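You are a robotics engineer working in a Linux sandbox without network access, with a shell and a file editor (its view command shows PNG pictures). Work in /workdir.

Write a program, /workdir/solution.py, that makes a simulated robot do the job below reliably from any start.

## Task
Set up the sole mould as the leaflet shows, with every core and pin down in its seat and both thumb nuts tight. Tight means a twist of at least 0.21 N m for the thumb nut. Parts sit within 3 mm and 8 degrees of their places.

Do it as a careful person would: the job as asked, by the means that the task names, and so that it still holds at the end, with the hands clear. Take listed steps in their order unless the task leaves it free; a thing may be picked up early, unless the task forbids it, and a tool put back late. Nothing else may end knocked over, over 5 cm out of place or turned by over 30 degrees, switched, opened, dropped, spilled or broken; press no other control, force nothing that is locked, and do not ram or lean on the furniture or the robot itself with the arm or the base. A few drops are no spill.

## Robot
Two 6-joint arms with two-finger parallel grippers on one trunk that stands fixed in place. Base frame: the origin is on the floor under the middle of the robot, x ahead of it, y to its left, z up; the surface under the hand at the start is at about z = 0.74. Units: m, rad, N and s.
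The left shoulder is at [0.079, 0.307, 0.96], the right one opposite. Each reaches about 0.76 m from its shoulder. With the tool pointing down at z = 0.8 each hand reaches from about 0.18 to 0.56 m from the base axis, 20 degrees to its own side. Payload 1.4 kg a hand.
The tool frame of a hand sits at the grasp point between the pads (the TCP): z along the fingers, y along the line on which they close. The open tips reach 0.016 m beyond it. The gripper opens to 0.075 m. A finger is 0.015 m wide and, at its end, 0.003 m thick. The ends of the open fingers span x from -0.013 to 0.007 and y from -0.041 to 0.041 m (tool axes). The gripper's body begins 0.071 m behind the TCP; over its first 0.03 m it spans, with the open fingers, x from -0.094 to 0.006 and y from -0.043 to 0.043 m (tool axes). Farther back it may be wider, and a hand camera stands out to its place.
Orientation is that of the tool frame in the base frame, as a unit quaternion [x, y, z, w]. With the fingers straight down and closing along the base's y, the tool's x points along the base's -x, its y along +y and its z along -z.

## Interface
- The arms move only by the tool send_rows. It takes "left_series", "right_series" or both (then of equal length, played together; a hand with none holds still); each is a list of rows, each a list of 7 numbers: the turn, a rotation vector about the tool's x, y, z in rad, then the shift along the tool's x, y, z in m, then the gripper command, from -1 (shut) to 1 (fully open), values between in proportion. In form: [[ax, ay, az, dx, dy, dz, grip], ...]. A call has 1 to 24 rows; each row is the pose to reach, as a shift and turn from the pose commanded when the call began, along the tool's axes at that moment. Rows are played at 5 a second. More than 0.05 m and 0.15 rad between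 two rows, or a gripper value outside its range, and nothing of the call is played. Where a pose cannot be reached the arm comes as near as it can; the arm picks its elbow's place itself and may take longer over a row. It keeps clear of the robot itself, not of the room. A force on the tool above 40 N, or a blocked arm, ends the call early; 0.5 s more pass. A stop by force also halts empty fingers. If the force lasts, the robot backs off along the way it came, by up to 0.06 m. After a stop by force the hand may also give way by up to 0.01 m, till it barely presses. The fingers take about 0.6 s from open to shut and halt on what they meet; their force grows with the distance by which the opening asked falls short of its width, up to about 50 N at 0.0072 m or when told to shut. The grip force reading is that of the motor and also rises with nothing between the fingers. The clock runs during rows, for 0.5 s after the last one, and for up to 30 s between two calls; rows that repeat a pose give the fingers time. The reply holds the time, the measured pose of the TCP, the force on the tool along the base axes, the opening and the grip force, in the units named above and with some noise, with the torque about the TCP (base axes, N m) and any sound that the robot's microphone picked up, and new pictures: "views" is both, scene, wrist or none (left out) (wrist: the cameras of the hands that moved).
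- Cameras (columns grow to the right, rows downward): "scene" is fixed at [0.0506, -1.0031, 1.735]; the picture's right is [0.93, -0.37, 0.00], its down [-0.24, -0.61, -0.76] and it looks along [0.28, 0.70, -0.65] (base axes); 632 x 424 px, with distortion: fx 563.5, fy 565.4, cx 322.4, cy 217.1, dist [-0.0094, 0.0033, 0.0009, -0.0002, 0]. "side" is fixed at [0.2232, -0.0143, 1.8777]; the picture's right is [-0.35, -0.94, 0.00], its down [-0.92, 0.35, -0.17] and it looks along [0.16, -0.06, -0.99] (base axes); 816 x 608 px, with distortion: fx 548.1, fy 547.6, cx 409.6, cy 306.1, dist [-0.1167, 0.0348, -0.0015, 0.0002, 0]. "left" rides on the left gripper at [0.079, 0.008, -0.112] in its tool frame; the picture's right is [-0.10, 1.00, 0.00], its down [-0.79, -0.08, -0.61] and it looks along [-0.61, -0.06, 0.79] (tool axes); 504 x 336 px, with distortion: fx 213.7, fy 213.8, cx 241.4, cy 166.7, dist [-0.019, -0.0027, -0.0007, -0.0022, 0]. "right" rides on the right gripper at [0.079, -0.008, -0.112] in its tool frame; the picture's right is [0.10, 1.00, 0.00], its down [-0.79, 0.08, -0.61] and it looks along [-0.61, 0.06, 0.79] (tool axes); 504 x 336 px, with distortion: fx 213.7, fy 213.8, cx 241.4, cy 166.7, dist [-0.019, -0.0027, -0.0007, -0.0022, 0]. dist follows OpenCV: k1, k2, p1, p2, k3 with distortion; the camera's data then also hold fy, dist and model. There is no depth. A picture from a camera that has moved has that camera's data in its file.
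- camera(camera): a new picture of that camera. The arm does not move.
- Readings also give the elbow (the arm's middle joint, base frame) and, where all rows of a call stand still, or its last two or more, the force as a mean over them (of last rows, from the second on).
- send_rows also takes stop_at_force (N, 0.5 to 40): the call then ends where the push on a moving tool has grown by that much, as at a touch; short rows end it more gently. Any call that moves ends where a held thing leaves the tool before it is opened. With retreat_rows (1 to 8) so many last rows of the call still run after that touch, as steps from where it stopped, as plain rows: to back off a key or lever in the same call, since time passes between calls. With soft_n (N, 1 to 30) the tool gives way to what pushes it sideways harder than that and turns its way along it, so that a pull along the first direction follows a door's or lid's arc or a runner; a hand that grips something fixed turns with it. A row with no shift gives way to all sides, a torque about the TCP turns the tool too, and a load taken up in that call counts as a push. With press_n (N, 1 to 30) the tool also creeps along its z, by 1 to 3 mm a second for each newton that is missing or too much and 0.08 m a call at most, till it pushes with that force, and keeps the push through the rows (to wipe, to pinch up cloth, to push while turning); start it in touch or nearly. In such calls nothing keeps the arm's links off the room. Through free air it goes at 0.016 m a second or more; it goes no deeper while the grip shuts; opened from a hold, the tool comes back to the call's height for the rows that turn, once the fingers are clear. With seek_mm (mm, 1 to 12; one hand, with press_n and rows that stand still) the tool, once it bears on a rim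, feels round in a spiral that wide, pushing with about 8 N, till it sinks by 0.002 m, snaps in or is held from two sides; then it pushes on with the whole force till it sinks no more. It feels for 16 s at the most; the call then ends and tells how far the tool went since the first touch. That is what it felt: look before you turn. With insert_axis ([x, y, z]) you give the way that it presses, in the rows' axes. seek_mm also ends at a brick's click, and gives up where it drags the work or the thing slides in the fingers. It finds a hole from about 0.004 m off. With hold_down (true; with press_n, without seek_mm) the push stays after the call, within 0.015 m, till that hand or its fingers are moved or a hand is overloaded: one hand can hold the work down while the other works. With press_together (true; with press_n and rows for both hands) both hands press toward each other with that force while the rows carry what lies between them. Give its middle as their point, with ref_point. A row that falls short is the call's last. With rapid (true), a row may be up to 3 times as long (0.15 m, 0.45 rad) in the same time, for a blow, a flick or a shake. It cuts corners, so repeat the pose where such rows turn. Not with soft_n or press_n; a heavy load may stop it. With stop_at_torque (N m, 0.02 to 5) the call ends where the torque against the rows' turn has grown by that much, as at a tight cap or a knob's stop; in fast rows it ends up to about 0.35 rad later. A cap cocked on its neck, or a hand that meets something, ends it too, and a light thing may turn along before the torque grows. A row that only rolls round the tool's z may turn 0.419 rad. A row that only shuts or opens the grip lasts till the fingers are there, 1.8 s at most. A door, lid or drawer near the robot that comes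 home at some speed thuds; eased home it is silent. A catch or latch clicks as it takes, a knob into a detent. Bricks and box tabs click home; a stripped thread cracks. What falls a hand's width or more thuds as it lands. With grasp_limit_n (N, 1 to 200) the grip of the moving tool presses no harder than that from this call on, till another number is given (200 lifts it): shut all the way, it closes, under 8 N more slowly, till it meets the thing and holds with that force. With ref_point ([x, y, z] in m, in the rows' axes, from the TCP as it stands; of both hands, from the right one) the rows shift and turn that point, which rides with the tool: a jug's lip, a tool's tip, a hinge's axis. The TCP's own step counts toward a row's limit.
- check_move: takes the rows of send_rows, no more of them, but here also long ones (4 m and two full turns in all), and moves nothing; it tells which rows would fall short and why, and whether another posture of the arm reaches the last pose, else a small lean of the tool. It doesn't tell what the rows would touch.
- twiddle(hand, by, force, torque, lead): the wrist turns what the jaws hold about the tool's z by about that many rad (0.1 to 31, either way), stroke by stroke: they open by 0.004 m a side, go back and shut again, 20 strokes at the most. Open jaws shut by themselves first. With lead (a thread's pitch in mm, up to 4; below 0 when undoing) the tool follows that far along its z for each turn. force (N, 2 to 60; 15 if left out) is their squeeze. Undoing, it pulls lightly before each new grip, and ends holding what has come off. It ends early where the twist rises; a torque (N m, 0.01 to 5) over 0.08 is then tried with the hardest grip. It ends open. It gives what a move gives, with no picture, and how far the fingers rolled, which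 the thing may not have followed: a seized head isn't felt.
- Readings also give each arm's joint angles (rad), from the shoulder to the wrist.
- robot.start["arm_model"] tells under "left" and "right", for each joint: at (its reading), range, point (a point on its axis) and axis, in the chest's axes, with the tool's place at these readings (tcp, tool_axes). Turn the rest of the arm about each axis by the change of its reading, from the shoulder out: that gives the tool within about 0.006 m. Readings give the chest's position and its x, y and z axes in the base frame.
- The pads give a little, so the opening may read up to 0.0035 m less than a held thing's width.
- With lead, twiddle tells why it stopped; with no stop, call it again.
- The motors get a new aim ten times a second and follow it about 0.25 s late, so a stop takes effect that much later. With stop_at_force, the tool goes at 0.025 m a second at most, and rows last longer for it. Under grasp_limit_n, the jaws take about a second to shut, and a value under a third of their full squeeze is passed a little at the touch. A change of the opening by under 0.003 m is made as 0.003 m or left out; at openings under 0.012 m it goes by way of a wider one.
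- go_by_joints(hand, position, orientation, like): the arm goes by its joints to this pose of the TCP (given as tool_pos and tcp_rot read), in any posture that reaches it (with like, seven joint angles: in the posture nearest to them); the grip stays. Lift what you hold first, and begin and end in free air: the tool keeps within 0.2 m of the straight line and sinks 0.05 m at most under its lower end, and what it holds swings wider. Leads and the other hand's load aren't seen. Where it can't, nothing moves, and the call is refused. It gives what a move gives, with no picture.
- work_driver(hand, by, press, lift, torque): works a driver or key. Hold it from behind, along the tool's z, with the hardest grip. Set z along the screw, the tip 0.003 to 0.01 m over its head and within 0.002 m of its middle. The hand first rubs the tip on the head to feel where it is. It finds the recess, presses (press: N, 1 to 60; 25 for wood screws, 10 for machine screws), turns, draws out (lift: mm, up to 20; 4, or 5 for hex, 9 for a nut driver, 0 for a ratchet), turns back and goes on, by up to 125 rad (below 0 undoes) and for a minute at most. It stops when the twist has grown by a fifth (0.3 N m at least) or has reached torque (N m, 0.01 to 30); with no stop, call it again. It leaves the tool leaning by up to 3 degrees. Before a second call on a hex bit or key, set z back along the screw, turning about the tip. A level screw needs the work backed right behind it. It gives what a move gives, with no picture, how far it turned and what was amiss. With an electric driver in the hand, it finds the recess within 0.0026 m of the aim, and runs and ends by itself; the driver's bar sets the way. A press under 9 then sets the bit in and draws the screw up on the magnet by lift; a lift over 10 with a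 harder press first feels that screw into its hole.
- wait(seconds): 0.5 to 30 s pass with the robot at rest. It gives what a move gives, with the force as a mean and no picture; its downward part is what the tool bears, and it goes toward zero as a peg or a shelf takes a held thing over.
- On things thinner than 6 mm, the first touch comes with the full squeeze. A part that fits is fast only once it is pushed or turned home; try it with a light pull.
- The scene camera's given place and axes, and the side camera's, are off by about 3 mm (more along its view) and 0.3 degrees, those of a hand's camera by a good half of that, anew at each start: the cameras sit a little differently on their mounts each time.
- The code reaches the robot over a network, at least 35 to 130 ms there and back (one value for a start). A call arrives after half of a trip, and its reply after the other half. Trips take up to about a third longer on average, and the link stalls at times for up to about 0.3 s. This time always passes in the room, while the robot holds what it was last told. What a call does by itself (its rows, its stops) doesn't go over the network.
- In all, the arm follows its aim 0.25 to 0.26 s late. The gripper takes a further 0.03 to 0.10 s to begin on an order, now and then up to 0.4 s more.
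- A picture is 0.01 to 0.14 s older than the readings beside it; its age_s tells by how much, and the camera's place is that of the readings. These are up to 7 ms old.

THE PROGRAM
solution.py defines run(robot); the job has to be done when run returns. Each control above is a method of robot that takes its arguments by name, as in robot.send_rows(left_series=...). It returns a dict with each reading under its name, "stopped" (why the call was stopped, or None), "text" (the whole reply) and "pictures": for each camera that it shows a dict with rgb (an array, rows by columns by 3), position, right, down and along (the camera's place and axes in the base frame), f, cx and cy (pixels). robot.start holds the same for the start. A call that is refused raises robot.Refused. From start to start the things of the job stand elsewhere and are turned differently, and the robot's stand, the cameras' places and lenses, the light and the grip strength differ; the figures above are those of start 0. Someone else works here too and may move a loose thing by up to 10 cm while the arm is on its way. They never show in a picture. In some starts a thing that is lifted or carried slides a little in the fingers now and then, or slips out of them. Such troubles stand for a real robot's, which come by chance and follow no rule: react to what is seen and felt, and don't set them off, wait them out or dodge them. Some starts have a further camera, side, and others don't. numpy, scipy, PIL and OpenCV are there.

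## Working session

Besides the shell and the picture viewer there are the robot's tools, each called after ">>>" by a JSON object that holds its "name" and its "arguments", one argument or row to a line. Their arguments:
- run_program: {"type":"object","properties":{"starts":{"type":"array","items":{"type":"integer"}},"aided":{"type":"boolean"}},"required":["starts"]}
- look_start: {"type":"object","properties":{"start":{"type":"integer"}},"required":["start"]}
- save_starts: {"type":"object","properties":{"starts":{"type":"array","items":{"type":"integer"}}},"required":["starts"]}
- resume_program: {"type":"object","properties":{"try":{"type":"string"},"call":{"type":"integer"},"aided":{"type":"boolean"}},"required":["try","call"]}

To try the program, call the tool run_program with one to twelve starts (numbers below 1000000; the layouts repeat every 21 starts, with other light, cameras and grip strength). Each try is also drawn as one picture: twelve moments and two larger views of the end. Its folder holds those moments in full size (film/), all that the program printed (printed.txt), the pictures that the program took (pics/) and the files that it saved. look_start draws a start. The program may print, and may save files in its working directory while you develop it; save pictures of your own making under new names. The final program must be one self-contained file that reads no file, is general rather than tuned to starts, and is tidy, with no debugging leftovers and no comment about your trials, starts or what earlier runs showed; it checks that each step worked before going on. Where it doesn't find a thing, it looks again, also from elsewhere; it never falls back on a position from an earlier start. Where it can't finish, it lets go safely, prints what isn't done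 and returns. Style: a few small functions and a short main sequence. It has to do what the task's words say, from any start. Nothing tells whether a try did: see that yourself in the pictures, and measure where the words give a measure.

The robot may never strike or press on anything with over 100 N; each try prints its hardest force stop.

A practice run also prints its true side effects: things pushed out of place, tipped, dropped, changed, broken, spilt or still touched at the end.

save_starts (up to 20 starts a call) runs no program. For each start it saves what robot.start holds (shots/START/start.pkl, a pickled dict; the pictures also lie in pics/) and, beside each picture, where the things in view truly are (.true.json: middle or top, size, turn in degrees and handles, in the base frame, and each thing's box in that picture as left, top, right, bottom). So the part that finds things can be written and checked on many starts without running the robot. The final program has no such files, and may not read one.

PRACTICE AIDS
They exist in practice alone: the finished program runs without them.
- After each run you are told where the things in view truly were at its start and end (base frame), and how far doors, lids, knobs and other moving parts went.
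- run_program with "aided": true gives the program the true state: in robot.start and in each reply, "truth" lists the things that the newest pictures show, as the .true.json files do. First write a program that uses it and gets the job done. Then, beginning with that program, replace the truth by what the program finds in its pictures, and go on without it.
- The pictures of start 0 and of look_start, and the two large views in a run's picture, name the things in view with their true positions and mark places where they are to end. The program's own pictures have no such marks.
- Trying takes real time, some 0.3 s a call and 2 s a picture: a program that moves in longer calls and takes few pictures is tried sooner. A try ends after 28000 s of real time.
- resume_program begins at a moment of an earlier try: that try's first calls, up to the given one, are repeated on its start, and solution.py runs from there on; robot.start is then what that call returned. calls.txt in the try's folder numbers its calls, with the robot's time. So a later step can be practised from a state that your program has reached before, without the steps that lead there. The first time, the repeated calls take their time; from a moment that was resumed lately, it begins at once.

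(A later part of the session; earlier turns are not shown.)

View /workdir/v/b.png

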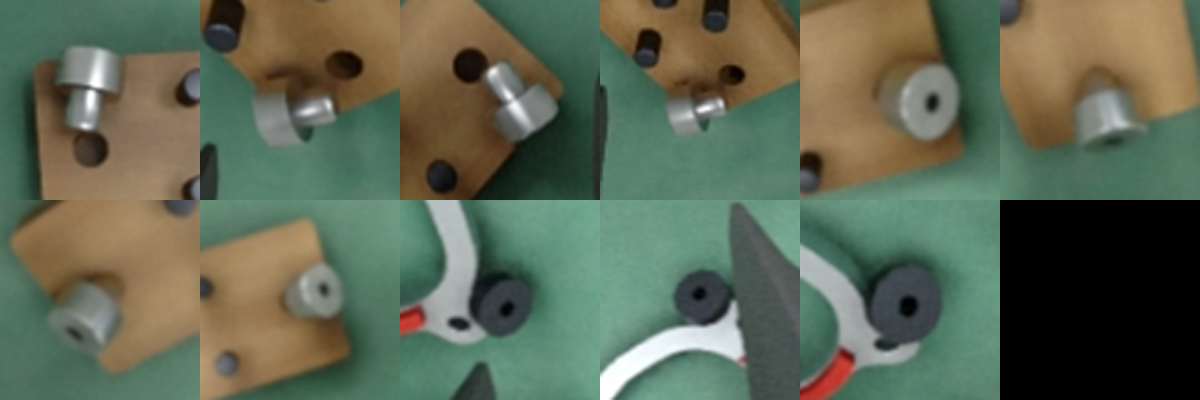

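```bash
cd /workdir; wc -l src/*.py; cat src/kin.py src/log.py src/shapes.py
```

```text
  181 src/arm.py
  508 src/job.py
  155 src/kin.py
   39 src/log.py
  148 src/plan.py
  172 src/shapes.py
  226 src/vision.py
  259 src/world.py
 1688 total
"""Sets up the sole mould: cores, stamps, pins, bush, rings and thumb nuts, in the leaflet's order.

Parts are found by matching their outlines in the pictures. The same matches teach a Kalman filter how far each
hand lies from where it is read. The soft joints are driven with their friction and their load allowed for.
"""
from contextlib import suppress
from dataclasses import dataclass, replace
from functools import lru_cache
from itertools import product

import cv2
import numpy as np
from scipy import fft
from scipy.spatial.transform import Rotation

UP = np.array([0.0, 0.0, 1.0])
DEG = np.pi / 180
TABLE = 0.74


class Trouble(Exception):
    """A step did not work."""


class Slip(Trouble):
    """The fingers have lost their hold."""


class Missing(Trouble):
    """A thing can't be found anywhere."""


# ---------------------------------------------------------------- poses and kinematics

def rot(v):
    return cv2.Rodrigues(np.asarray(v, float))[0]


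def rotvec(R):
    return Rotation.from_matrix(R).as_rotvec()


def pose(p=(0, 0, 0), R=np.eye(3)):
    T = np.eye(4)
    T[:3, :3], T[:3, 3] = R, p
    return T


def flat(x=0.0, y=0.0, z=0.0, yaw=0.0):
    return pose([x, y, z], rot(UP * yaw))


def yaw_of(T):
    return np.arctan2(T[1, 0], T[0, 0])


def stance_of(T):
    """0 for upright, 1 for lying on its side, 2 for standing on its head."""
    return int(T[2, 2] < 0.7) + int(T[2, 2] < -0.7)


def inv(T):
    return pose(-T[:3, :3].T @ T[:3, 3], T[:3, :3].T)


def apply(T, points):
    return np.asarray(points, float) @ T[:3, :3].T + T[:3, 3]


def twist(x, centre):
    """The motion of a shift x[:3] and a turn x[3:] about a centre."""
    R = rot(x[3:])
    return pose(centre + x[:3] - R @ centre, R)


def difference(A, B):
    """The shift and turn, in the base frame, from pose B to pose A."""
    return np.r_[A[:3, 3] - B[:3, 3], rotvec(A[:3, :3] @ B[:3, :3].T)]


def lever(offset):
    """Refers a small shift and turn to a point that lies this far off."""
    M = np.eye(6)
    M[:3, 3:] = np.cross(np.eye(3), offset).T
    return M


def tool_turn(heading, lean):
    """Tool axes with level jaws: the fingers lean from straight down toward the heading."""
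    return rot([0, 0, heading]) @ rot([0, np.pi - lean, 0])


SIDE = {"left": 1, "right": -1}
UPPER, FORE, FORE_BEND = 0.264, np.hypot(0.245, 0.06), np.arctan2(0.06, 0.245)
LINKS = np.array([[0.06, 0.3, 0.96], [0.02, 0, 0], [0, 0, UPPER], [0.245, 0, 0.06], [0.074, 0, 0], [0, 0, 0]])
AXES = np.eye(3)[[2, 1, 1, 1, 2, 0]]
FLANGE = pose([0.1663, 0, -0.044], rot([0, np.pi / 2, 0]))
Q_MIN = np.array([-2.0, -1.5, -0.98, -1.535, -1.535, -2.059])  # a straighter elbow shakes
Q_MAX = np.array([2.0, 2.05, 1.48, 1.535, 1.535, 2.059])


def joints_from_reading(hand, angles):
    a, s = angles, SIDE[hand]
    return np.array([-s * a[0], a[1], a[3] - np.pi / 2, a[4], s * (a[5] - np.pi / 2), -s * a[6]])


def joint_frames(hand, q):
    T, frames = np.eye(4), []
    for link, axis, angle in zip(LINKS * [1, SIDE[hand], 1], AXES, q):
        T = T @ pose(link, rot(axis * angle))
        frames.append(T)
    return np.array(frames)


def forward(hand, q):
    return joint_frames(hand, q)[-1] @ FLANGE


def inverse(hand, T):
    """Joint angles for a tool pose; the elbow comes out straight where the pose is too far off."""
    W = T @ inv(FLANGE)
    p = W[:3, 3] - LINKS[0] * [1, SIDE[hand], 1]
    yaw = np.arctan2(p[1], p[0])
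    R = rot([0, 0, -yaw]) @ W[:3, :3]
    pitch = np.arctan2(-R[2, 0], R[0, 0])
    r = np.hypot(p[0], p[1]) - LINKS[1, 0] - LINKS[4, 0] * np.cos(pitch)
    z = p[2] + LINKS[4, 0] * np.sin(pitch)
    bend = np.arccos(np.clip((r * r + z * z - UPPER ** 2 - FORE ** 2) / (2 * UPPER * FORE), -1, 1))
    shoulder = np.arctan2(r, z) - np.arctan2(FORE * np.sin(bend), UPPER + FORE * np.cos(bend))
    elbow = bend - np.pi / 2 + FORE_BEND
    swing = np.arcsin(np.clip(R[1, 0], -1, 1))
    return np.array([yaw, shoulder, elbow, pitch - shoulder - elbow, swing, np.arctan2(-R[1, 2], R[1, 1])])


def leeway(q):
    """How far the joints are from the nearest end of their range."""
    return min(np.min(q - Q_MIN), np.min(Q_MAX - q))


def jacobian(hand, q, point):
    """Columns: how each joint shifts a point that rides with the tool, and turns the tool."""
    frames = joint_frames(hand, q)
    axes = np.einsum("kij,kj->ki", frames[:, :3, :3], AXES)
    return np.vstack([np.cross(axes, point - frames[:, :3, 3]).T, axes.T])


def read_joints(hand, reply):
    """The joint angles, refined by the finer readings of the tool and the elbow."""
    q = joints_from_reading(hand, reply[hand + "_joint angles"])
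    T, elbow = forward(hand, q), joint_frames(hand, q)[2, :3, 3]
    read = pose(reply[hand + "_tool_pos"], Rotation.from_quat(reply[hand + "_tcp_rot"]).as_matrix())
    A = np.vstack([np.eye(6), jacobian(hand, q, T[:3, 3]), jacobian(hand, q, elbow)[:3] * [1, 1, 0, 0, 0, 0]])
    b = np.r_[np.zeros(6), difference(read, T), reply[hand + "_elbow"] - elbow]
    weight = np.repeat([1, 1, 5, 1, 5], 3)
    return q + np.linalg.lstsq(A * weight[:, None], b * weight, rcond=None)[0]


import pickle
import time as _time
_LOG = []


class Logged:
    def __init__(self, robot):
        self._r = robot
        self.start = robot.start
        self.Refused = robot.Refused
        self._f = open("log.pkl", "wb")
        self.count = 0
        self.note("start", {}, robot.start)

    def note(self, name, args, reply=None):
        pickle.dump((name, args, reply, self.count), self._f)
        self._f.flush()

    def __getattr__(self, name):
        fn = getattr(self._r, name)

        def call(**args):
            reply = fn(**args)
            self.count += 1
            self.note(name, args, reply)
            return reply
        return call


def logged(robot):
    _LOG.append(Logged(robot))
    return _LOG[-1]


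def note(name, **args):
    if _LOG:
        _LOG[-1].note(name, args)


# ---------------------------------------------------------------- the parts

def curve(mm):
    """A smooth closed outline along control points in millimetres."""
    p = np.reshape(mm, (-1, 2)) / 1000
    t = np.arange(4)[:, None, None] / 4
    weights = [(1 - t) ** 3, 3 * t ** 3 - 6 * t ** 2 + 4, -3 * t ** 3 + 3 * t ** 2 + 3 * t + 1, t ** 3]
    return sum(w / 6 * np.roll(p, 1 - k, 0) for k, w in enumerate(weights)).swapaxes(0, 1).reshape(-1, 2)


def circle(radius, x=0.0, y=0.0):
    """A round outline, from millimetres."""
    a = np.linspace(0, 2 * np.pi, 16 if radius < 8 else 32, endpoint=False)
    return (np.c_[np.cos(a), np.sin(a)] * radius + [x, y]) / 1000


def box(width, length, corner, x=0.0, y=0.0):
    """A box outline with round corners, from millimetres."""
    a = np.linspace(0, np.pi / 2, 5) + np.arange(4)[:, None] * np.pi / 2
    signs = np.array([[[1, 1]], [[-1, 1]], [[-1, -1]], [[1, -1]]])
    arcs = np.dstack([np.cos(a), np.sin(a)]) * corner + signs * [width / 2 - corner, length / 2 - corner]
    sides = [np.linspace(p, q, int(np.hypot(*(q - p)) / 4) + 3)[1:-1] for p, q in zip(arcs[:, -1], np.roll(arcs[:, 0], -1, 0))]
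    return (np.vstack([np.vstack(pair) for pair in zip(arcs, sides)]) + [x, y]) / 1000


def mirrored(outline):
    return (outline * [-1, 1])[::-1]


def lifted(outline, z):
    return np.c_[outline, np.full(len(outline), z)]


def moved(edges, T):
    return np.hstack([apply(T, edges[:, :3]), edges[:, 3:6] @ T[:3, :3].T, edges[:, 6:9] @ T[:3, :3].T, edges[:, 9:]])


@dataclass
class Layer:
    """A slab of a part. Its ink is a mix of colours that is higher inside the outlines than outside.
    Where its walls don't show while they stand upright, only the rim of its upper face is looked for."""
    outlines: list
    bottom: float
    top: float
    ink: tuple
    walls: bool = True

    def __post_init__(self):
        rims, rows, rise = [], [], (self.top - self.bottom) / 7
        for line in self.outlines:
            along = lifted(np.roll(line, -1, 0) - np.roll(line, 1, 0), 0) / 2
            out = np.cross(along, UP) / np.linalg.norm(along, axis=1)[:, None]
            up, ink, faces = UP + 0 * out, self.ink + 0 * out, (out + np.roll(out, 1, 0), out + np.roll(out, -1, 0))
            lines = [(self.top, along, out + up, up, out), (self.bottom, along, out - up, -up, out)]
            lines += [(self.bottom + rise * (k + 0.5), up * rise, out, *faces) for k in range(7)]
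            rows += [np.hstack([lifted(line, z), step, away, ink, a, b]) for z, step, away, a, b in lines]
            rims.append(np.hstack([lifted(line, 0), along, out, ink]))
        self.rim, self.samples = np.vstack(rims), np.vstack(rows)

    def upper(self, T):
        """The height, in the part's frame, of the face that points up."""
        return self.top if T[2, 2] > 0 else self.bottom

    def rim_only(self, T):
        return not self.walls and abs(T[2, 2]) > 0.9

    def contour(self, T, eye):
        """Edges at a pose, as seen from a point: rows of place, step along the edge, outward direction and ink."""
        if self.rim_only(T):
            return moved(self.rim, T @ pose(UP * self.upper(T)))
        s = self.samples
        ray = apply(inv(T), eye) - s[:, :3]
        return moved(s[((ray * s[:, 12:15]).sum(1) > 0) != ((ray * s[:, 15:]).sum(1) > 0), :12], T)

    def mirrored(self):
        return replace(self, outlines=[mirrored(line) for line in self.outlines])

    def shifted(self, by):
        return replace(self, outlines=[line + by[:2] for line in self.outlines], bottom=self.bottom + by[2], top=self.top + by[2])


@dataclass(eq=False)
class Kind:
    """A sort of part, in its own frame: the origin is under its middle and y points to the toe."""
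    layers: list
    grips: tuple = ()       # x, y, heading of the hand, width between the jaws
    tips: float = 0.0       # height of the fingertips on it
    depth: float = 0.0      # how far it goes down after it has met its seat
    mass: float = 0.0
    round: bool = False
    lead: tuple = (0, 0, 0)  # the point that meets the seat first
    twin: bool = False      # its mirror image looks much like it
    match: float = 0.58     # the share of its outline that has to show where it is expected

    @property
    def rim(self):
        return lifted(self.layers[0].outlines[0], self.layers[0].top)

    def tilted(self, tilt):
        """Its pose on a floor, tilted so far from upright. Where its shank is in the way, that sticks in a hole."""
        head, R = self.layers[0], rot([tilt, 0, 0])
        lowest = min((lifted(head.outlines[0], z) @ R[2]).min() for z in (head.bottom, head.top))
        return pose([0, -R[1, 2] * head.top / 2, -lowest], R) if tilt else np.eye(4)

    def mirrored(self):
        grips = tuple((-x, y, np.pi - heading, width) for x, y, heading, width in self.grips)
        return replace(self, layers=[layer.mirrored() for layer in self.layers], grips=grips)


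def across(x, y, heading, width):
    """The two grips at a place, from millimetres and degrees."""
    return tuple((x / 1000, y / 1000, (heading + half) * DEG, width / 1000) for half in (0, 180))


def all_round(width):
    return sum((across(0, 0, heading, width) for heading in range(0, 180, 15)), ())


def both_sides(*outlines):
    return [*outlines, *map(mirrored, outlines)]


UNSEEN, DARK, WARM, STEEL, BRASS = (0, 0, 0), (-0.33, -0.33, -0.33), (0.7, 0, -0.7), (0, -0.2, 1.0), (-0.3, 1.2, -1.15)
GREY, SILVER, BLACK, SOOT = (0.9, -1.2, 0.3), (1.0, -0.3, 0), (0.2, -1.0, 0.3), (-0.9, -0.1, 0.3)
SOLE_X, STUD_Y, PLATE_TOP, RING_TOP, STUD_TOP = 68.9, -102.2, 0.032, 0.012, 0.0245
SOLE = curve([-0.2, -82.4, 9.6, -80.9, 18.5, -76.4, 25.4, -69.3, 29.9, -60.6, 31.1, -50.9, 30.9, -41.2, 30.7, -31.7,
              29.9, -22.2, 31.1, -12.7, 31.8, -3.2, 32, 6.3, 32.6, 15.8, 36.5, 24.6, 38.8, 33.9, 38.5, 43.6, 39, 53.1,
              38, 62.7, 33.8, 71.5, 27.5, 78.8, 19.6, 84.4, 10.8, 88.5, 1.5, 91, -8.1, 91.9, -17.9, 91.9, -27.2, 88.4,
              -33.7, 80.9, -37.3, 71.6, -38.5, 62, -38.8, 52.4, -38.4, 42.8, -38.7, 33.3, -36.1, 24, -32.4, 15.1,
              -31.9, 5.6, -31.9, -4, -30.4, -13.5, -25.9, -22.5, -29.2, -31.9, -31.2, -41.3, -31, -50.9, -30, -60.5,
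              -25.4, -69.3, -18.5, -76.3, -10, -80.7])
RING_RIM = curve([0, -119.9, 11, -116.3, 17.5, -106.9, 16.8, -95.5, 23.6, -87.1, 32.5, -80.7, 38.5, -71.7, 42.8, -61.7,
                  43.7, -50.8, 43.8, -40.2, 43.1, -29.6, 43, -19, 44.3, -8.5, 44.8, 2.1, 44.9, 12.7, 49.2, 22.5,
                  51.4, 33.1, 51.2, 44, 51.7, 54.7, 50.6, 65.5, 46.3, 75.5, 41.3, 84.9, 45.3, 95.4, 47.1, 107.3,
                  37.9, 116, 25.8, 116.1, 18.4, 106.8, 8.5, 103, -2.2, 105, -12.9, 105, -23.8, 104.3, -33.6, 99.7,
                  -41.5, 92.6, -46.8, 83.4, -50, 73.4, -51.3, 62.9, -51.5, 52.3, -51.1, 41.8, -51.3, 31.2, -48.3, 21.1,
                  -44.8, 11.1, -44.5, 0.2, -44.7, -10.5, -40, -20.5, -42.1, -31.3, -44.1, -41.8, -43.6, -52.4,
                  -42.5, -62.9, -38.2, -72.3, -32.4, -80.8, -23.6, -87.1, -16.8, -95.4, -17.4, -107.1, -11, -116.3])
HEEL_RIM = curve([0, -19.8, 8, -18.1, 14.9, -13.6, 19.2, -6.5, 20.2, 1.5, 20, 7.9, 20.1, 14.8, 19.5, 18, 15.8, 18.3,
                  7.9, 18.2, 0, 18.3, -7.9, 18.2, -15.8, 18.3, -19.5, 18, -20.1, 14.8, -20, 7.9, -20.2, 1.5,
                  -19.2, -6.5, -14.9, -13.6, -8, -18.1])
TOE_RIM = curve([0, -26.8, 10.8, -26.7, 19.7, -26.8, 24.4, -26.4, 26.6, -20.9, 27, -11.8, 27.2, -2, 26.8, 6.9,
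                 21.6, 15.2, 13.5, 20.8, 4, 25.5, -5.9, 26.9, -15, 27.4, -21.7, 23.7, -26.1, 15, -26.7, 4.9,
                 -26.6, -4.9, -26.6, -13.8, -26.1, -20.6, -24.4, -26.5, -18.7, -26.8, -9.8, -26.7])

PLATE = Kind([
    Layer([box(280.4, 256.5, 9)], 0, PLATE_TOP, GREY, False),
    Layer(both_sides(SOLE + [SOLE_X / 1000, 0], box(20.8, 5, 0.3, 18.4, -24.1)), 0.0324, 0.0324, DARK, False),
    Layer(both_sides(circle(3.72, SOLE_X - 20, 7.8), circle(3.72, SOLE_X + 20, 7.8), circle(6.85, SOLE_X, -18.2))
          + [circle(7.11, 0, -24.1)], PLATE_TOP, PLATE_TOP, DARK, False),
    Layer(both_sides(circle(4, SOLE_X, STUD_Y), circle(4.5, SOLE_X + 32.2, 101.7)), PLATE_TOP, PLATE_TOP + STUD_TOP, UNSEEN)],
    match=0.45)
RACK = Kind([
    Layer([box(74.3, 170.4, 4)], 0, 0.02, WARM, False),
    Layer(both_sides(circle(6.9, 20, -62), circle(3.8, 20, -18), circle(3.8, 20, 22)) + [circle(7.1, 0, 64)], 0.02, 0.02, DARK, False)],
    match=0.45)
HEEL = Kind([Layer([HEEL_RIM], 0.002, 0.021, WARM)], across(0, 6, 90, 41) + across(0, 0, 0, 38), 0.01, 0.006, 0.22)
TOE = Kind([Layer([TOE_RIM], 0.002, 0.019, WARM)], across(0, -3, 90, 55) + across(-8, 0, 0, 54) + across(-1.5, -4.5, 128, 60.5),
           0.009, 0.006, 0.41, twin=True)
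STAMP = Kind([Layer([circle(8.2)], 0.0145, 0.029, BRASS), Layer([circle(6.5)], 0.002, 0.0145, BRASS)],
             all_round(17), 0.017, 0.014, 0.045, True, match=0.5)
PIN = Kind([Layer([circle(5.65)], 0.0145, 0.03, SOOT), Layer([circle(3.5)], 0.0015, 0.0145, DARK)],
           all_round(12), 0.017, 0.014, 0.02, True)
BUSH = Kind([Layer([circle(13)], 0.014, 0.028, STEEL, False), Layer([circle(5.6)], 0, 0.014, STEEL, False),
             Layer([circle(3.5)] * 2, 0.028, 0.028, DARK, False)], all_round(26), 0.017, 0.014, 0.08, True, match=0.45)
RING = Kind([Layer([RING_RIM, SOLE[::-1], circle(4.6, 0, STUD_Y)[::-1], circle(5.2, 32.2, 101.7)[::-1]],
                   0, RING_TOP, SILVER, False)],
            across(37.3, -14, 86, 13), 0.0025, STUD_TOP, 0.27, False, (0, STUD_Y / 1000, 0))
NUT = Kind([Layer([circle(14.4)], 0.004, 0.015, BLACK), Layer([circle(8.5)], 0, 0.004, BLACK),
            Layer([circle(4)], 0, 0.015, DARK, False)], all_round(29.5), 0.004, 0.005, 0.045, True)
```

```bash
cd /workdir; cat src/vision.py src/world.py
```

```text
# ---------------------------------------------------------------- pictures

CELL = 0.0025
GRID = np.stack(np.meshgrid(0.12 + np.arange(336) * CELL, -0.72 + np.arange(576) * CELL, indexing="ij"), -1)


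class View:
    """A picture with its lens, the pose of its camera and the pixels that the hand blocks."""

    def __init__(self, picture):
        self.rgb = cv2.GaussianBlur(np.float32(picture["rgb"]), (0, 0), 0.6)
        self.soft = cv2.GaussianBlur(self.rgb, (0, 0), 1.5)
        self.f = np.array([picture["f"], picture.get("fy", picture["f"])])
        self.c = np.array([picture["cx"], picture["cy"]])
        self.dist = np.array(picture.get("dist", np.zeros(5)), float)
        axes = np.array([picture["right"], picture["down"], picture["along"]]).T
        self.T = pose(picture["position"], Rotation.from_matrix(axes).as_matrix())
        self.blocked = np.zeros(self.rgb.shape[:2], np.uint8)

    def project(self, points):
        local = apply(inv(self.T), points)
        xy = local[..., :2] / np.maximum(local[..., 2:], np.linalg.norm(local[..., :2], axis=-1, keepdims=True) / 2 + 1e-6)
        x, y = xy[..., 0], xy[..., 1]
        r2 = x * x + y * y
        k1, k2, p1, p2, k3 = self.dist
        radial = 1 + r2 * (k1 + r2 * (k2 + r2 * k3))
        u = x * radial + 2 * p1 * x * y + p2 * (r2 + 2 * x * x)
        v = y * radial + p1 * (r2 + 2 * y * y) + 2 * p2 * x * y
        return np.stack([u, v], -1) * self.f + self.c

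    def cover(self, layers, T):
        """The pixels that a part covers."""
        mask = np.zeros_like(self.blocked)
        for layer in layers:
            for z in np.linspace(layer.bottom, layer.top, 9 * (layer.top > layer.bottom)):
                polygons = [np.int32(self.project(apply(T, lifted(line, z))) * 8) for line in layer.outlines]
                cv2.fillPoly(mask, polygons, 1, shift=3)
        return mask

    def edges(self, layers, T, floor=0.0):
        """The edges of a part that this view would show, in the base frame."""
        found = []
        for layer in layers:
            if layer.ink != UNSEEN:
                edges = layer.contour(T, self.T[:3, 3])
                edges, others = edges[edges[:, 2] > floor], [other for other in layers if other is not layer]
                if layer.rim_only(T):
                    others = [other for other in others if (other.upper(T) - layer.upper(T)) * T[2, 2] > 0]
                found.append(self.outside(edges, self.cover(others, T)) if others else edges)
        return np.vstack(found)

    def outside(self, edges, cover):
        """The edges that aren't hidden; the cover tells for each pixel up to which height they are."""
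        return edges[lookup(cover, self.project(edges[:, :3]), 0) < edges[:, 2]]


def lookup(image, pixels, outside=1):
    u, v = np.rint(pixels[..., 0]).astype(int), np.rint(pixels[..., 1]).astype(int)
    inside = (u >= 3) & (v >= 3) & (u < image.shape[1] - 3) & (v < image.shape[0] - 3)
    return np.where(inside, image[v * inside, u * inside], outside)


def grown(mask, pixels):
    return cv2.dilate(mask, cv2.getStructuringElement(cv2.MORPH_ELLIPSE, (2 * pixels + 1,) * 2))


def edge_pixels(view, edges):
    """Pixel, outward normal and length in pixels of each edge."""
    at = view.project(edges[:, :3])
    step = (view.project(edges[:, :3] + edges[:, 3:6] * 0.1) - at) * 10
    length = np.linalg.norm(step, axis=1) + 1e-9
    normal = step[:, ::-1] * [1, -1] / length[:, None]
    out = view.project(edges[:, :3] + edges[:, 6:9] * 1e-4) - at
    return at, normal * np.sign((normal * out).sum(1))[:, None], np.minimum(length, 4)


def find_edges(view, at, normal, ink, reach):
    """Offset along each normal to where the ink falls off most, and how clear that edge is."""
    offsets = np.arange(-reach - 1.5, reach + 1.6, 0.5)
    line = np.float32(at[:, None] + normal[:, None] * offsets[:, None])
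    colours = cv2.remap(view.rgb, line, None, cv2.INTER_CUBIC, borderMode=cv2.BORDER_REPLICATE)
    level = (colours * ink[:, None]).sum(2)
    fall = level[:, :-4] - level[:, 4:]
    clear = fall / (colours.mean(2)[:, 2:-2] + 25)
    peak = (fall[:, 1:-1] >= fall[:, :-2]) & (fall[:, 1:-1] > fall[:, 2:]) & (lookup(view.blocked, line[:, 3:-3]) == 0)
    offsets, clear = offsets[3:-3], np.where(peak, clear[:, 1:-1], 0)
    best = np.argmax(clear / (1 + (offsets / reach) ** 2), 1)
    rows = np.arange(len(at))
    a, b, c = (fall[rows, best + k] for k in range(3))
    shift = np.clip(0.25 * (a - c) / np.minimum(a - 2 * b + c, -1e-6), -0.25, 0.25)
    return offsets[best] + shift, np.clip((clear[rows, best] - 0.03) / 0.09, 0, 1)


@dataclass
class Fit:
    """How edges have to move to lie on a picture."""
    motion: np.ndarray      # shift and turn about the centre of the fit
    info: np.ndarray        # how firmly the picture tells that motion
    share: float = 0.0      # the part of the edges in view that matches
    length: float = 0.0     # pixels of edge in view


def fit_edges(view, edges, centre, spread, reaches=(6, 4, 3, 2, 2), guess=None):
    """Moves the edges onto the picture. The columns of spread are the motions to be expected."""
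    x = np.r_[np.zeros(spread.shape[1]) if guess is None else guess, 0]
    fit = Fit(np.zeros(6), np.zeros((6, 6)))
    for reach in reaches:
        now = moved(edges, twist(spread @ x[:-1], centre))
        now = now[lookup(view.blocked, view.project(now[:, :3])) == 0]
        if len(now) < 5:
            return Fit(np.zeros(6), np.zeros((6, 6)))
        at, normal, size = edge_pixels(view, now)
        offset, clear = find_edges(view, at, normal, now[:, 9:], reach)
        slope = ((view.project(now[:, :3] + np.eye(3)[:, None] * 1e-5) - at) * normal).sum(2).T * 1e5
        blur = np.full(len(at), 0.25)  # the last unknown: all edges seem to lie a little farther out or in
        J = np.c_[slope, np.cross(now[:, :3] - centre, slope), blur]
        A, dx = np.c_[J[:, :6] @ spread, blur], 0 * x
        for width in (reach, reach / 2, reach / 4):
            weight = size * clear / (1 + ((offset - A @ dx) / width) ** 2) ** 2
            dx = np.linalg.solve(A.T * weight @ A + np.eye(len(x)), A.T @ (weight * offset) - x)
        x[:-1] += dx[:-1]
        match = (clear > 0.2) / (1 + (offset - A @ dx) ** 4 / 0.4)
        H = J.T * weight @ J
        info = H[:6, :6] - np.outer(H[6, :6], H[6, :6]) / (H[6, 6] + 1)
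        fit = Fit(spread @ x[:-1], info, size @ match / size.sum(), size.sum())
    return fit


def search_edges(view, edges, centre, spread, tries=4000):
    """Like fit_edges, from farther off: many motions are scored and the best ones refined."""
    at, normal, _ = edge_pixels(view, edges)
    near = np.flatnonzero(np.all(np.abs(at - view.c) < view.c + 20, 1))
    if len(near) < 5:
        return Fit(np.zeros(6), np.zeros((6, 6)))
    near = near[::len(near) // 150 + 1]
    guesses = np.random.default_rng(0).uniform(-2, 2, (tries, spread.shape[1]))
    motions = guesses @ spread.T
    points = np.einsum("kij,nj->kni", Rotation.from_rotvec(motions[:, 3:]).as_matrix(), edges[near, :3] - centre)
    at = view.project(points + centre + motions[:, None, :3])
    inner, outer = (cv2.remap(view.soft, np.float32(at + k * normal[near]), None, cv2.INTER_LINEAR) for k in (-2, 2))
    fall = ((inner - outer) * edges[near, 9:]).sum(2) / ((inner + outer).mean(2) / 2 + 25)
    score = (np.clip(fall, -0.05, 0.15) * (lookup(view.blocked, at) == 0)).sum(1)
    fits = [fit_edges(view, edges, centre, spread, guess=guesses[k]) for k in np.argsort(-score)[:max(tries // 500, 1)]]
    return max(fits, key=lambda fit: fit.share ** 2 * fit.length)


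def ink_slopes(view, ink, z):
    """The picture laid flat at a height: for each cell the way that an ink falls off, as a complex number."""
    at = view.project(np.dstack([GRID, np.full(GRID.shape[:2], z)]))
    soft = cv2.GaussianBlur(cv2.remap(view.rgb, np.float32(at), None, cv2.INTER_LINEAR), (0, 0), 1.0)
    dx, dy = np.gradient(soft @ np.float32(ink))
    slope = -(dx + 1j * dy) / (soft.mean(2) + 25) * (grown(np.uint8(lookup(view.blocked, at)), 2) == 0)
    return np.complex64(slope / (np.abs(slope) + 0.04))


def likely_poses(view, layers, z, allowed, count=5):
    """The poses, over the whole table, at which the outline of a part that stands at this height shows best."""
    edges = np.vstack([moved(layer.rim, flat(z=z + layer.top)) for layer in layers])
    inks = {tuple(ink) for ink in edges[:, 9:]} - {UNSEEN}
    spectra = {ink: fft.fft2(ink_slopes(view, ink, np.median(edges[:, 2]))) for ink in inks}
    place, out = edges[:, 0] + 1j * edges[:, 1], (edges[:, 6] + 1j * edges[:, 7]) * np.linalg.norm(edges[:, 3:6], axis=1)
    yaws = np.linspace(0, 2 * np.pi, 4 * int(np.abs(place).max() / CELL / 2 + 3), endpoint=False)
    scores = []
    for turn in np.exp(1j * yaws):
        cells = np.rint(place * turn / CELL)
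        total = 0
        for ink, spectrum in spectra.items():
            pattern, own = np.zeros_like(spectrum), np.all(edges[:, 9:] == ink, 1)
            np.add.at(pattern, (cells[own].real.astype(int), cells[own].imag.astype(int)), out[own] * turn)
            total = total + spectrum * fft.fft2(pattern).conj()
        scores.append(fft.ifft2(total).real * allowed)
    scores, poses = np.array(scores), []
    for _ in range(count):
        k, i, j = np.unravel_index(np.argmax(scores), scores.shape)
        poses.append(flat(*GRID[i, j], z, yaws[k]))
        alike = np.cos(yaws - yaws[k]) > (0.8 if np.ptp(np.abs(place[:16])) > 1e-4 else -2)
        scores[alike, max(i - 5, 0):i + 6, max(j - 5, 0):j + 6] = 0
    return poses


def settle(view, kind, T, floor, shifts=()):
    """The pose near T at which a part shows best, and how well. It may be higher or lower by about one of the shifts."""
    spread, found = np.diag([0.0006, 0.0006, 0.0015, 0.012, 0.012, 0.01]), []
    for shift in (0, *shifts):
        start = pose(UP * shift) @ T
        fit = fit_edges(view, view.edges(kind.layers, start, floor), start[:3, 3], spread, (3, 2, 2))
        found.append((twist(fit.motion, start[:3, 3]) @ start, fit.share - 0.2 * (shift != 0)))
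    return max(found, key=lambda match: match[1])


FINGER = np.array([[-45.5, 0, -45], [-17.7, 0, 0.4], [-4.45, 0, 15.1], [5.9, 0, 15.25], [6.95, 2.3, 14.75],
                   [7.1, 7.1, -12.55], [7.35, 21.95, -49], [7, 27, -64], [-60, 27, -75], [-70, 0, -75]]) / 1000


def finger_edges(opening):
    """The edges of the fingers that their own camera shows, in the tool frame."""
    rows = []
    for side in (1, -1):
        corners = (FINGER + [0, opening / 2, 0]) * [1, side, 1]
        outward = [[0, -side, 0]] * 3 + [UP] + [[0, side, 0]] * 2
        for a, b, out, count in zip(corners, corners[1:], outward, (12, 6, 3, 2, 10, 16)):
            rows += [np.r_[a + (b - a) * (k + 0.5) / count, (b - a) / count, out, DARK] for k in range(count)]
    return np.array(rows)


def hand_mask(view, tool, opening):
    """The pixels that a hand covers in its own camera."""
    mask = np.zeros_like(view.blocked)
    finger = FINGER + [0, opening / 2, 0]
    body = np.array([[0.007, opening / 2 + 0.027, -0.06], [0, 0.05, -0.073], [-0.06, 0.06, -0.075], [0, 0.05, -0.11]])
    pieces = finger[1:6], finger[[0, 1, 5, 6, 7, 8, 9]], np.vstack([body, body * [1, -1, 1]])
    for points, side in product(pieces, (1, -1)):
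        pixels = view.project(apply(tool, points * [1, side, 1]))
        cv2.fillConvexPoly(mask, cv2.convexHull(np.int32(np.rint(pixels))), 1)
    return grown(mask, 2)


def true_mount(view, given, opening):
    """Where a camera truly sits on its hand, from the fingers in its picture."""
    view.T = given
    view.blocked[int(0.69 * len(view.blocked)):] = 1
    spread = np.diag(np.repeat([0.002, 0.003], 3))
    fit = fit_edges(view, finger_edges(opening), given[:3, 3], spread, (14, 10, 6, 3, 2, 2))
    return inv(twist(fit.motion, given[:3, 3])) @ given if fit.share > 0.4 else given


# ---------------------------------------------------------------- what lies where

FLOORS = TABLE + np.array([0, RACK.layers[0].top, PLATE_TOP])
TURNS = np.arange(0, 360, 15) * DEG
PLANAR = np.eye(6)[:, [0, 1, 5]]
SCATTER = np.diag(np.repeat([0.0006, 0.002], 3) ** 2)
ARM_DOUBT = np.r_[7, 10, 10, [30] * 3, [12] * 12, 7, 7, 2, 6, 6, [0.7] * 3, [2] * 3, [1] * 6, [0.6] * 3, [2] * 3] / 1000


@dataclass(eq=False)
class Thing:
    """A part or its seat, placed relative to a parent: the plate, the rack, an arm, or None for the table."""
    name: str
    kind: Kind
    parent: object = None
    local: np.ndarray = None
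    hole: object = None         # its seat in the rack
    slots: np.ndarray = None    # its unknowns in the filter
    handled: bool = False       # it has been touched, so it may have fallen
    last: np.ndarray = None     # where it was lost

    @property
    def known(self):
        return self.local is not None and getattr(self.parent, "known", True)

    @property
    def T(self):
        return self.local if self.parent is None else self.parent.T @ self.local

    @property
    def place(self):
        return self.T[:3, 3]

    @property
    def body(self):
        """Points on both rims of its main layer."""
        layer = self.kind.layers[0]
        return apply(self.T, np.vstack([lifted(layer.outlines[0], z) for z in (layer.bottom, layer.top)]))

    def lose(self):
        self.last, self.parent, self.local = self.place, None, None


def list_seats(plate, rack):
    """The seats on the plate, in the leaflet's order."""
    def seat(name, kind, x, y, sunk, racked=None):
        hole = racked and Thing(name, kind, rack, flat(*np.divide(racked, 1000), 0.006))
        return Thing(name, kind, plate, flat(x / 1000, y / 1000, PLATE_TOP - sunk), hole)

    def handed(kind, side):
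        return kind if side > 0 else kind.mirrored()

    sides = (("left", -1), ("right", 1))
    return [
        *(seat(f"{name} heel core", HEEL, s * SOLE_X, -53.7, HEEL.depth) for name, s in sides),
        *(seat(f"{name} toe core", handed(TOE, s), s * SOLE_X, 53, TOE.depth) for name, s in sides),
        *(seat(f"{name} size stamp", STAMP, s * SOLE_X, -18.2, STAMP.depth, (20 * s, -62)) for name, s in sides),
        *(seat(f"{which} strap pin of the {name} sole", PIN, s * SOLE_X + 20 * k, 7.8, PIN.depth, (20 * k, 2 + 20 * s))
          for (name, s), (which, k) in product(sides, sides)),
        seat("sprue bush", BUSH, 0, -24.1, BUSH.depth, (0, 64)),
        *(seat(f"{name} ring", handed(RING, s), s * SOLE_X, 0, 0) for name, s in sides),
        *(seat(f"{name} thumb nut", NUT, s * SOLE_X, STUD_Y, NUT.depth - STUD_TOP) for name, s in sides)]


class World:
    """The things, and one Kalman filter over their places on the table and the errors of both arms."""

    def __init__(self, robot):
        self.robot = robot
        self.plate, self.rack = Thing("plate", PLATE), Thing("pin rack", RACK)
        self.seats = list_seats(self.plate, self.rack)
        self.parts = [replace(seat.hole, hole=seat.hole) if seat.hole else Thing(seat.name, seat.kind) for seat in self.seats]
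        self.things = [self.plate, self.rack, *self.parts]
        self.arms = [Arm(self, hand, np.arange(len(ARM_DOUBT)) + k * len(ARM_DOUBT)) for k, hand in enumerate(SIDE)]
        for k, thing in enumerate(self.things):
            thing.slots = 2 * len(ARM_DOUBT) + 3 * k + np.arange(3)
        self.P = np.diag(np.r_[ARM_DOUBT, ARM_DOUBT, np.zeros(3 * len(self.things))] ** 2)

    def blur(self, slots, keep, noise):
        self.P[slots] *= keep
        self.P[:, slots] *= keep
        self.P[np.ix_(slots, slots)] += noise

    def put(self, thing, T, doubt=0.005):
        """Notes that a thing lies free, about there."""
        thing.parent, thing.local = None, T
        self.blur(thing.slots, 0, np.diag([doubt, doubt, 0 if thing.kind.round and abs(T[2, 2]) > 0.9 else doubt * 5]) ** 2)

    def known(self):
        return [thing for thing in self.things if thing.known]

    def floor(self, point):
        """The height of the plate, the rack or the table at a point."""
        for thing in (self.plate, self.rack):
            slab = thing.kind.layers[0]
            if thing.known and np.all(np.abs(apply(inv(thing.T), point)[:2]) < slab.outlines[0].max(0)):
                return TABLE + slab.top
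        return TABLE

    def edges(self, view, thing, covers):
        """The edges of a thing and of what stands in it, without those that other things may hide."""
        found = []
        for member in self.known():
            if thing in (member, member.parent):
                others = [mask for other, mask in covers.items() if other not in (member, member.parent)]
                edges = view.edges(member.kind.layers, member.T, self.floor(member.place) * (member is not thing))
                found.append(view.outside(edges, np.max([0 * view.blocked, *others], 0)))
        return np.vstack(found)

    def covers(self, view):
        """For each thing the pixels that it covers, filled with the height up to which it may hide others."""
        return {thing: grown(view.cover(thing.kind.layers, thing.T), 2) * np.float32(thing.body[:, 2].max() + 0.0035)
                for thing in self.known()}

    def relation(self, arm, thing, scatter=1 / 16):
        """How the filter's unknowns move a thing as a hand sees it, and the spread of that motion."""
        tool, A = arm.model(arm.q, arm.play)
        H = np.zeros((6, len(self.P)))
        H[:, arm.slots], H[:, thing.slots] = -lever(thing.place - tool[:3, 3]) @ A, PLANAR
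        rest = H[:, arm.slots[-6:]]
        return H, H @ self.P @ H.T + rest @ SCATTER @ rest.T * scatter

    def correct(self, dx):
        for arm in self.arms:
            arm.errors += dx[arm.slots]
        for thing in self.known():
            if thing.parent is None:
                thing.local = twist(PLANAR @ dx[thing.slots], thing.place) @ thing.local

    def learn(self, arm, thing, fit):
        """Takes in where a hand's camera has shown a thing."""
        info, dx = fit.info / 4, np.zeros(len(self.P))
        in_tool = inv(arm.T) @ twist(fit.motion, thing.place) @ thing.T
        surprise = fit.motion @ np.linalg.solve(np.eye(6) + info @ self.relation(arm, thing)[1], info) @ fit.motion
        if surprise > 30 and thing is self.plate:
            self.blur(arm.slots[-6:], 1, SCATTER * 9)
        elif surprise > 30:
            self.put(thing, thing.T)
        note("learn", thing=thing.name, surprise=surprise, share=fit.share, length=fit.length, motion=fit.motion)  # dev
        for _ in range(2):
            H, S = self.relation(arm, thing)
            gain = self.P @ H.T @ np.linalg.solve(np.eye(6) + info @ S, info)
            step = gain @ (difference(arm.T @ in_tool, thing.T) + H @ dx) - dx
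            self.correct(step)
            dx += step
        drop = gain @ H @ self.P
        self.P -= (drop + drop.T) / 2

    def sight(self, arm, view, thing, covers):
        """Looks for a thing where it should be, and learns from it. Tells whether it is there."""
        edges, S = self.edges(view, thing, covers), self.relation(arm, thing)[1]
        at, _, size = edge_pixels(view, edges)
        enough = np.clip(0.45 * size.sum(), 40, 200)
        if size @ (lookup(view.blocked, at) == 0) < enough:
            return False
        fit = fit_edges(view, edges, thing.place, 2 * np.linalg.cholesky(S))
        if fit.share < thing.kind.match or S[3, 3] > 0.01 ** 2:
            wider = np.linalg.cholesky(self.relation(arm, thing, 16)[1])
            fit = max(fit, search_edges(view, edges, thing.place, wider), key=lambda f: f.share ** 2 * f.length)
        if fit.share < thing.kind.match or fit.length < 0.8 * enough:
            note("miss", thing=thing.name, share=fit.share, length=fit.length)  # dev
            return False
        self.learn(arm, thing, fit)
        view.T = arm.T @ arm.mount
        return True

    def look(self, arm):
        """Takes a picture with a hand and learns from it. Gives the view and the things that it confirms."""
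        view = arm.picture()
        covers = self.covers(view)
        near = [thing for thing in self.known() if thing.parent is None and covers[thing].any()
                and np.linalg.norm(thing.place - view.T[:3, 3]) < 0.5]
        seen = [thing for thing in near if self.sight(arm, view, thing, covers)]
        note("look", hand=arm.hand, tool=arm.T, cam=view.T, opening=arm.opening, seen=[t.name for t in seen], held=arm.held and arm.held.name,  # dev
             things={t.name: t.T for t in self.known()}, q=arm.q, aim=arm.aim)  # dev
        return view, seen

    def heights(self, without=()):
        """How high the things stand over each cell of the table, with a margin round them."""
        top = np.full(GRID.shape[:2], TABLE, np.float32)
        for thing in set(self.known()) - set(without):
            for layer in thing.kind.layers:
                rims = [apply(thing.T, lifted(line, layer.top)) for line in layer.outlines]
                cells = [np.int32((rim[:, :2] - GRID[0, 0]) / CELL * 8)[:, ::-1] for rim in rims]
                top = np.maximum(top, cv2.fillPoly(0 * top, cells, float(rims[0][:, 2].max()), shift=3))
        return grown(top, 1)

    def outlines(self, view):
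        """The pixels on the outlines of the known things."""
        lines = [np.int32(view.project(apply(thing.T, lifted(line, layer.top))) * 8)
                 for thing in self.known() for layer in thing.kind.layers for line in layer.outlines]
        return cv2.polylines(0 * view.blocked, lines, True, 1, 3, shift=3)

    def detect(self, view, thing, tilt, within):
        """Searches a whole picture for a thing. Gives the poses that match it, the best first."""
        members = [part for part in self.parts if part.parent is thing]
        heights, eye, kind = self.heights([thing, *members]), view.T[:3, 3], thing.kind
        layers = kind.layers + [layer.shifted(part.local[:3, 3]) for part in members for layer in part.kind.layers]
        near = np.hypot(np.linalg.norm(GRID - eye[:2], axis=2), eye[2] - TABLE) < within
        if thing.handled and kind.round:
            guesses = fallen_poses(view, kind, heights, near)
        else:
            guesses = [(z, T) for z in FLOORS[:3 if thing.handled else 1]
                       for T in likely_poses(view, layers, z, near & (np.abs(heights - z) < 0.001))]
        found, taken, spread = [], self.outlines(view), np.diag([0.005, 0.005, 0.002 + tilt / 5, tilt, tilt, 0.15])
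        for z, guess in guesses:
            score, length, T = match(view, layers, guess, spread, (z - 0.001) * kind.round, taken)
            T = pose(on_level(eye, T[:3, 3], guess[2, 3]), rot(UP * difference(T, guess)[5]) @ guess[:3, :3])
            if score > kind.match + 0.16 and abs(height_at(heights, apply(T, UP * layers[0].top * 0.65)) - z) < 0.001:
                found.append(((score - kind.match) * length, T))
                note("detect", thing=thing.name, T=T, score=score)  # dev
        return [T for _, T in sorted(found, key=lambda find: -find[0])]


def height_at(heights, points):
    return lookup(heights, ((points[..., :2] - GRID[0, 0]) / CELL)[..., ::-1], TABLE)


def on_level(eye, point, z):
    """Where the line of sight to a point meets a height."""
    return eye + (point - eye) * (z - eye[2]) / (point[2] - eye[2])


def fallen_poses(view, kind, heights, near):
    """The floors and poses at which a round part that has fallen, and may lie any way up, shows best."""
    head, eye, found = kind.layers[0], view.T[:3, 3], []
    rests = [kind.tilted(0), kind.tilted(np.pi)]
    rests += [flat(yaw=yaw) @ kind.tilted(tilt * DEG) for yaw in TURNS[::2] for tilt in ((40, 90) if kind is BUSH else (90,))]
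    spots = likely_poses(view, [Layer([head.outlines[0] * 1.15], 0, 0, head.ink)], TABLE + 0.025, near, 25)
    for spot, z, rest in product(spots, FLOORS, rests):
        offset = apply(rest, UP * head.top * 0.65)
        centre = on_level(eye, spot[:3, 3], z + offset[2])
        if abs(height_at(heights, centre) - z) < 0.001:
            T = pose(centre - offset) @ rest
            fit = search_edges(view, view.edges(kind.layers, T, z), centre, PLANAR * [0.004, 0.004, 0.12], 300)
            found.append(((fit.share - 0.4) * fit.length, z, twist(fit.motion, centre) @ T))
    return [find[1:] for find in sorted(found, key=lambda find: -find[0])[:30]]


def match(view, layers, T, spread, floor=0.0, taken=0):
    """Fits a part to a picture near a pose. Gives a score, the pixels of outline in view and the pose.
    A part scores less where much of it is out of sight or lies on outlines that are taken."""
    depth = T[2, 3] - floor
    for reaches in ((6, 4, 3), (3, 2, 2)):
        edges = view.edges(layers, T, T[2, 3] - depth)
        fit = fit_edges(view, edges, T[:3, 3], spread, reaches)
        T = twist(fit.motion, T[:3, 3]) @ T
    at, _, size = edge_pixels(view, edges)
    own = size @ (lookup(view.blocked | taken, at) == 0)
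    return fit.share * min(1.0, own / (0.6 * size.sum() + 1e-9)), fit.length, T


def may_be_twin(view, kind, T):
    """Tells whether the toe core at a pose could be that of the other foot."""
    spread = np.diag([0.003, 0.003, 0.002, 0.005, 0.005, 0.15])
    other = max(match(view, kind.mirrored().layers, T @ flat(yaw=yaw), spread)[0] for yaw in TURNS[::6])
    return other > match(view, kind.layers, T, spread)[0] - 0.08
```

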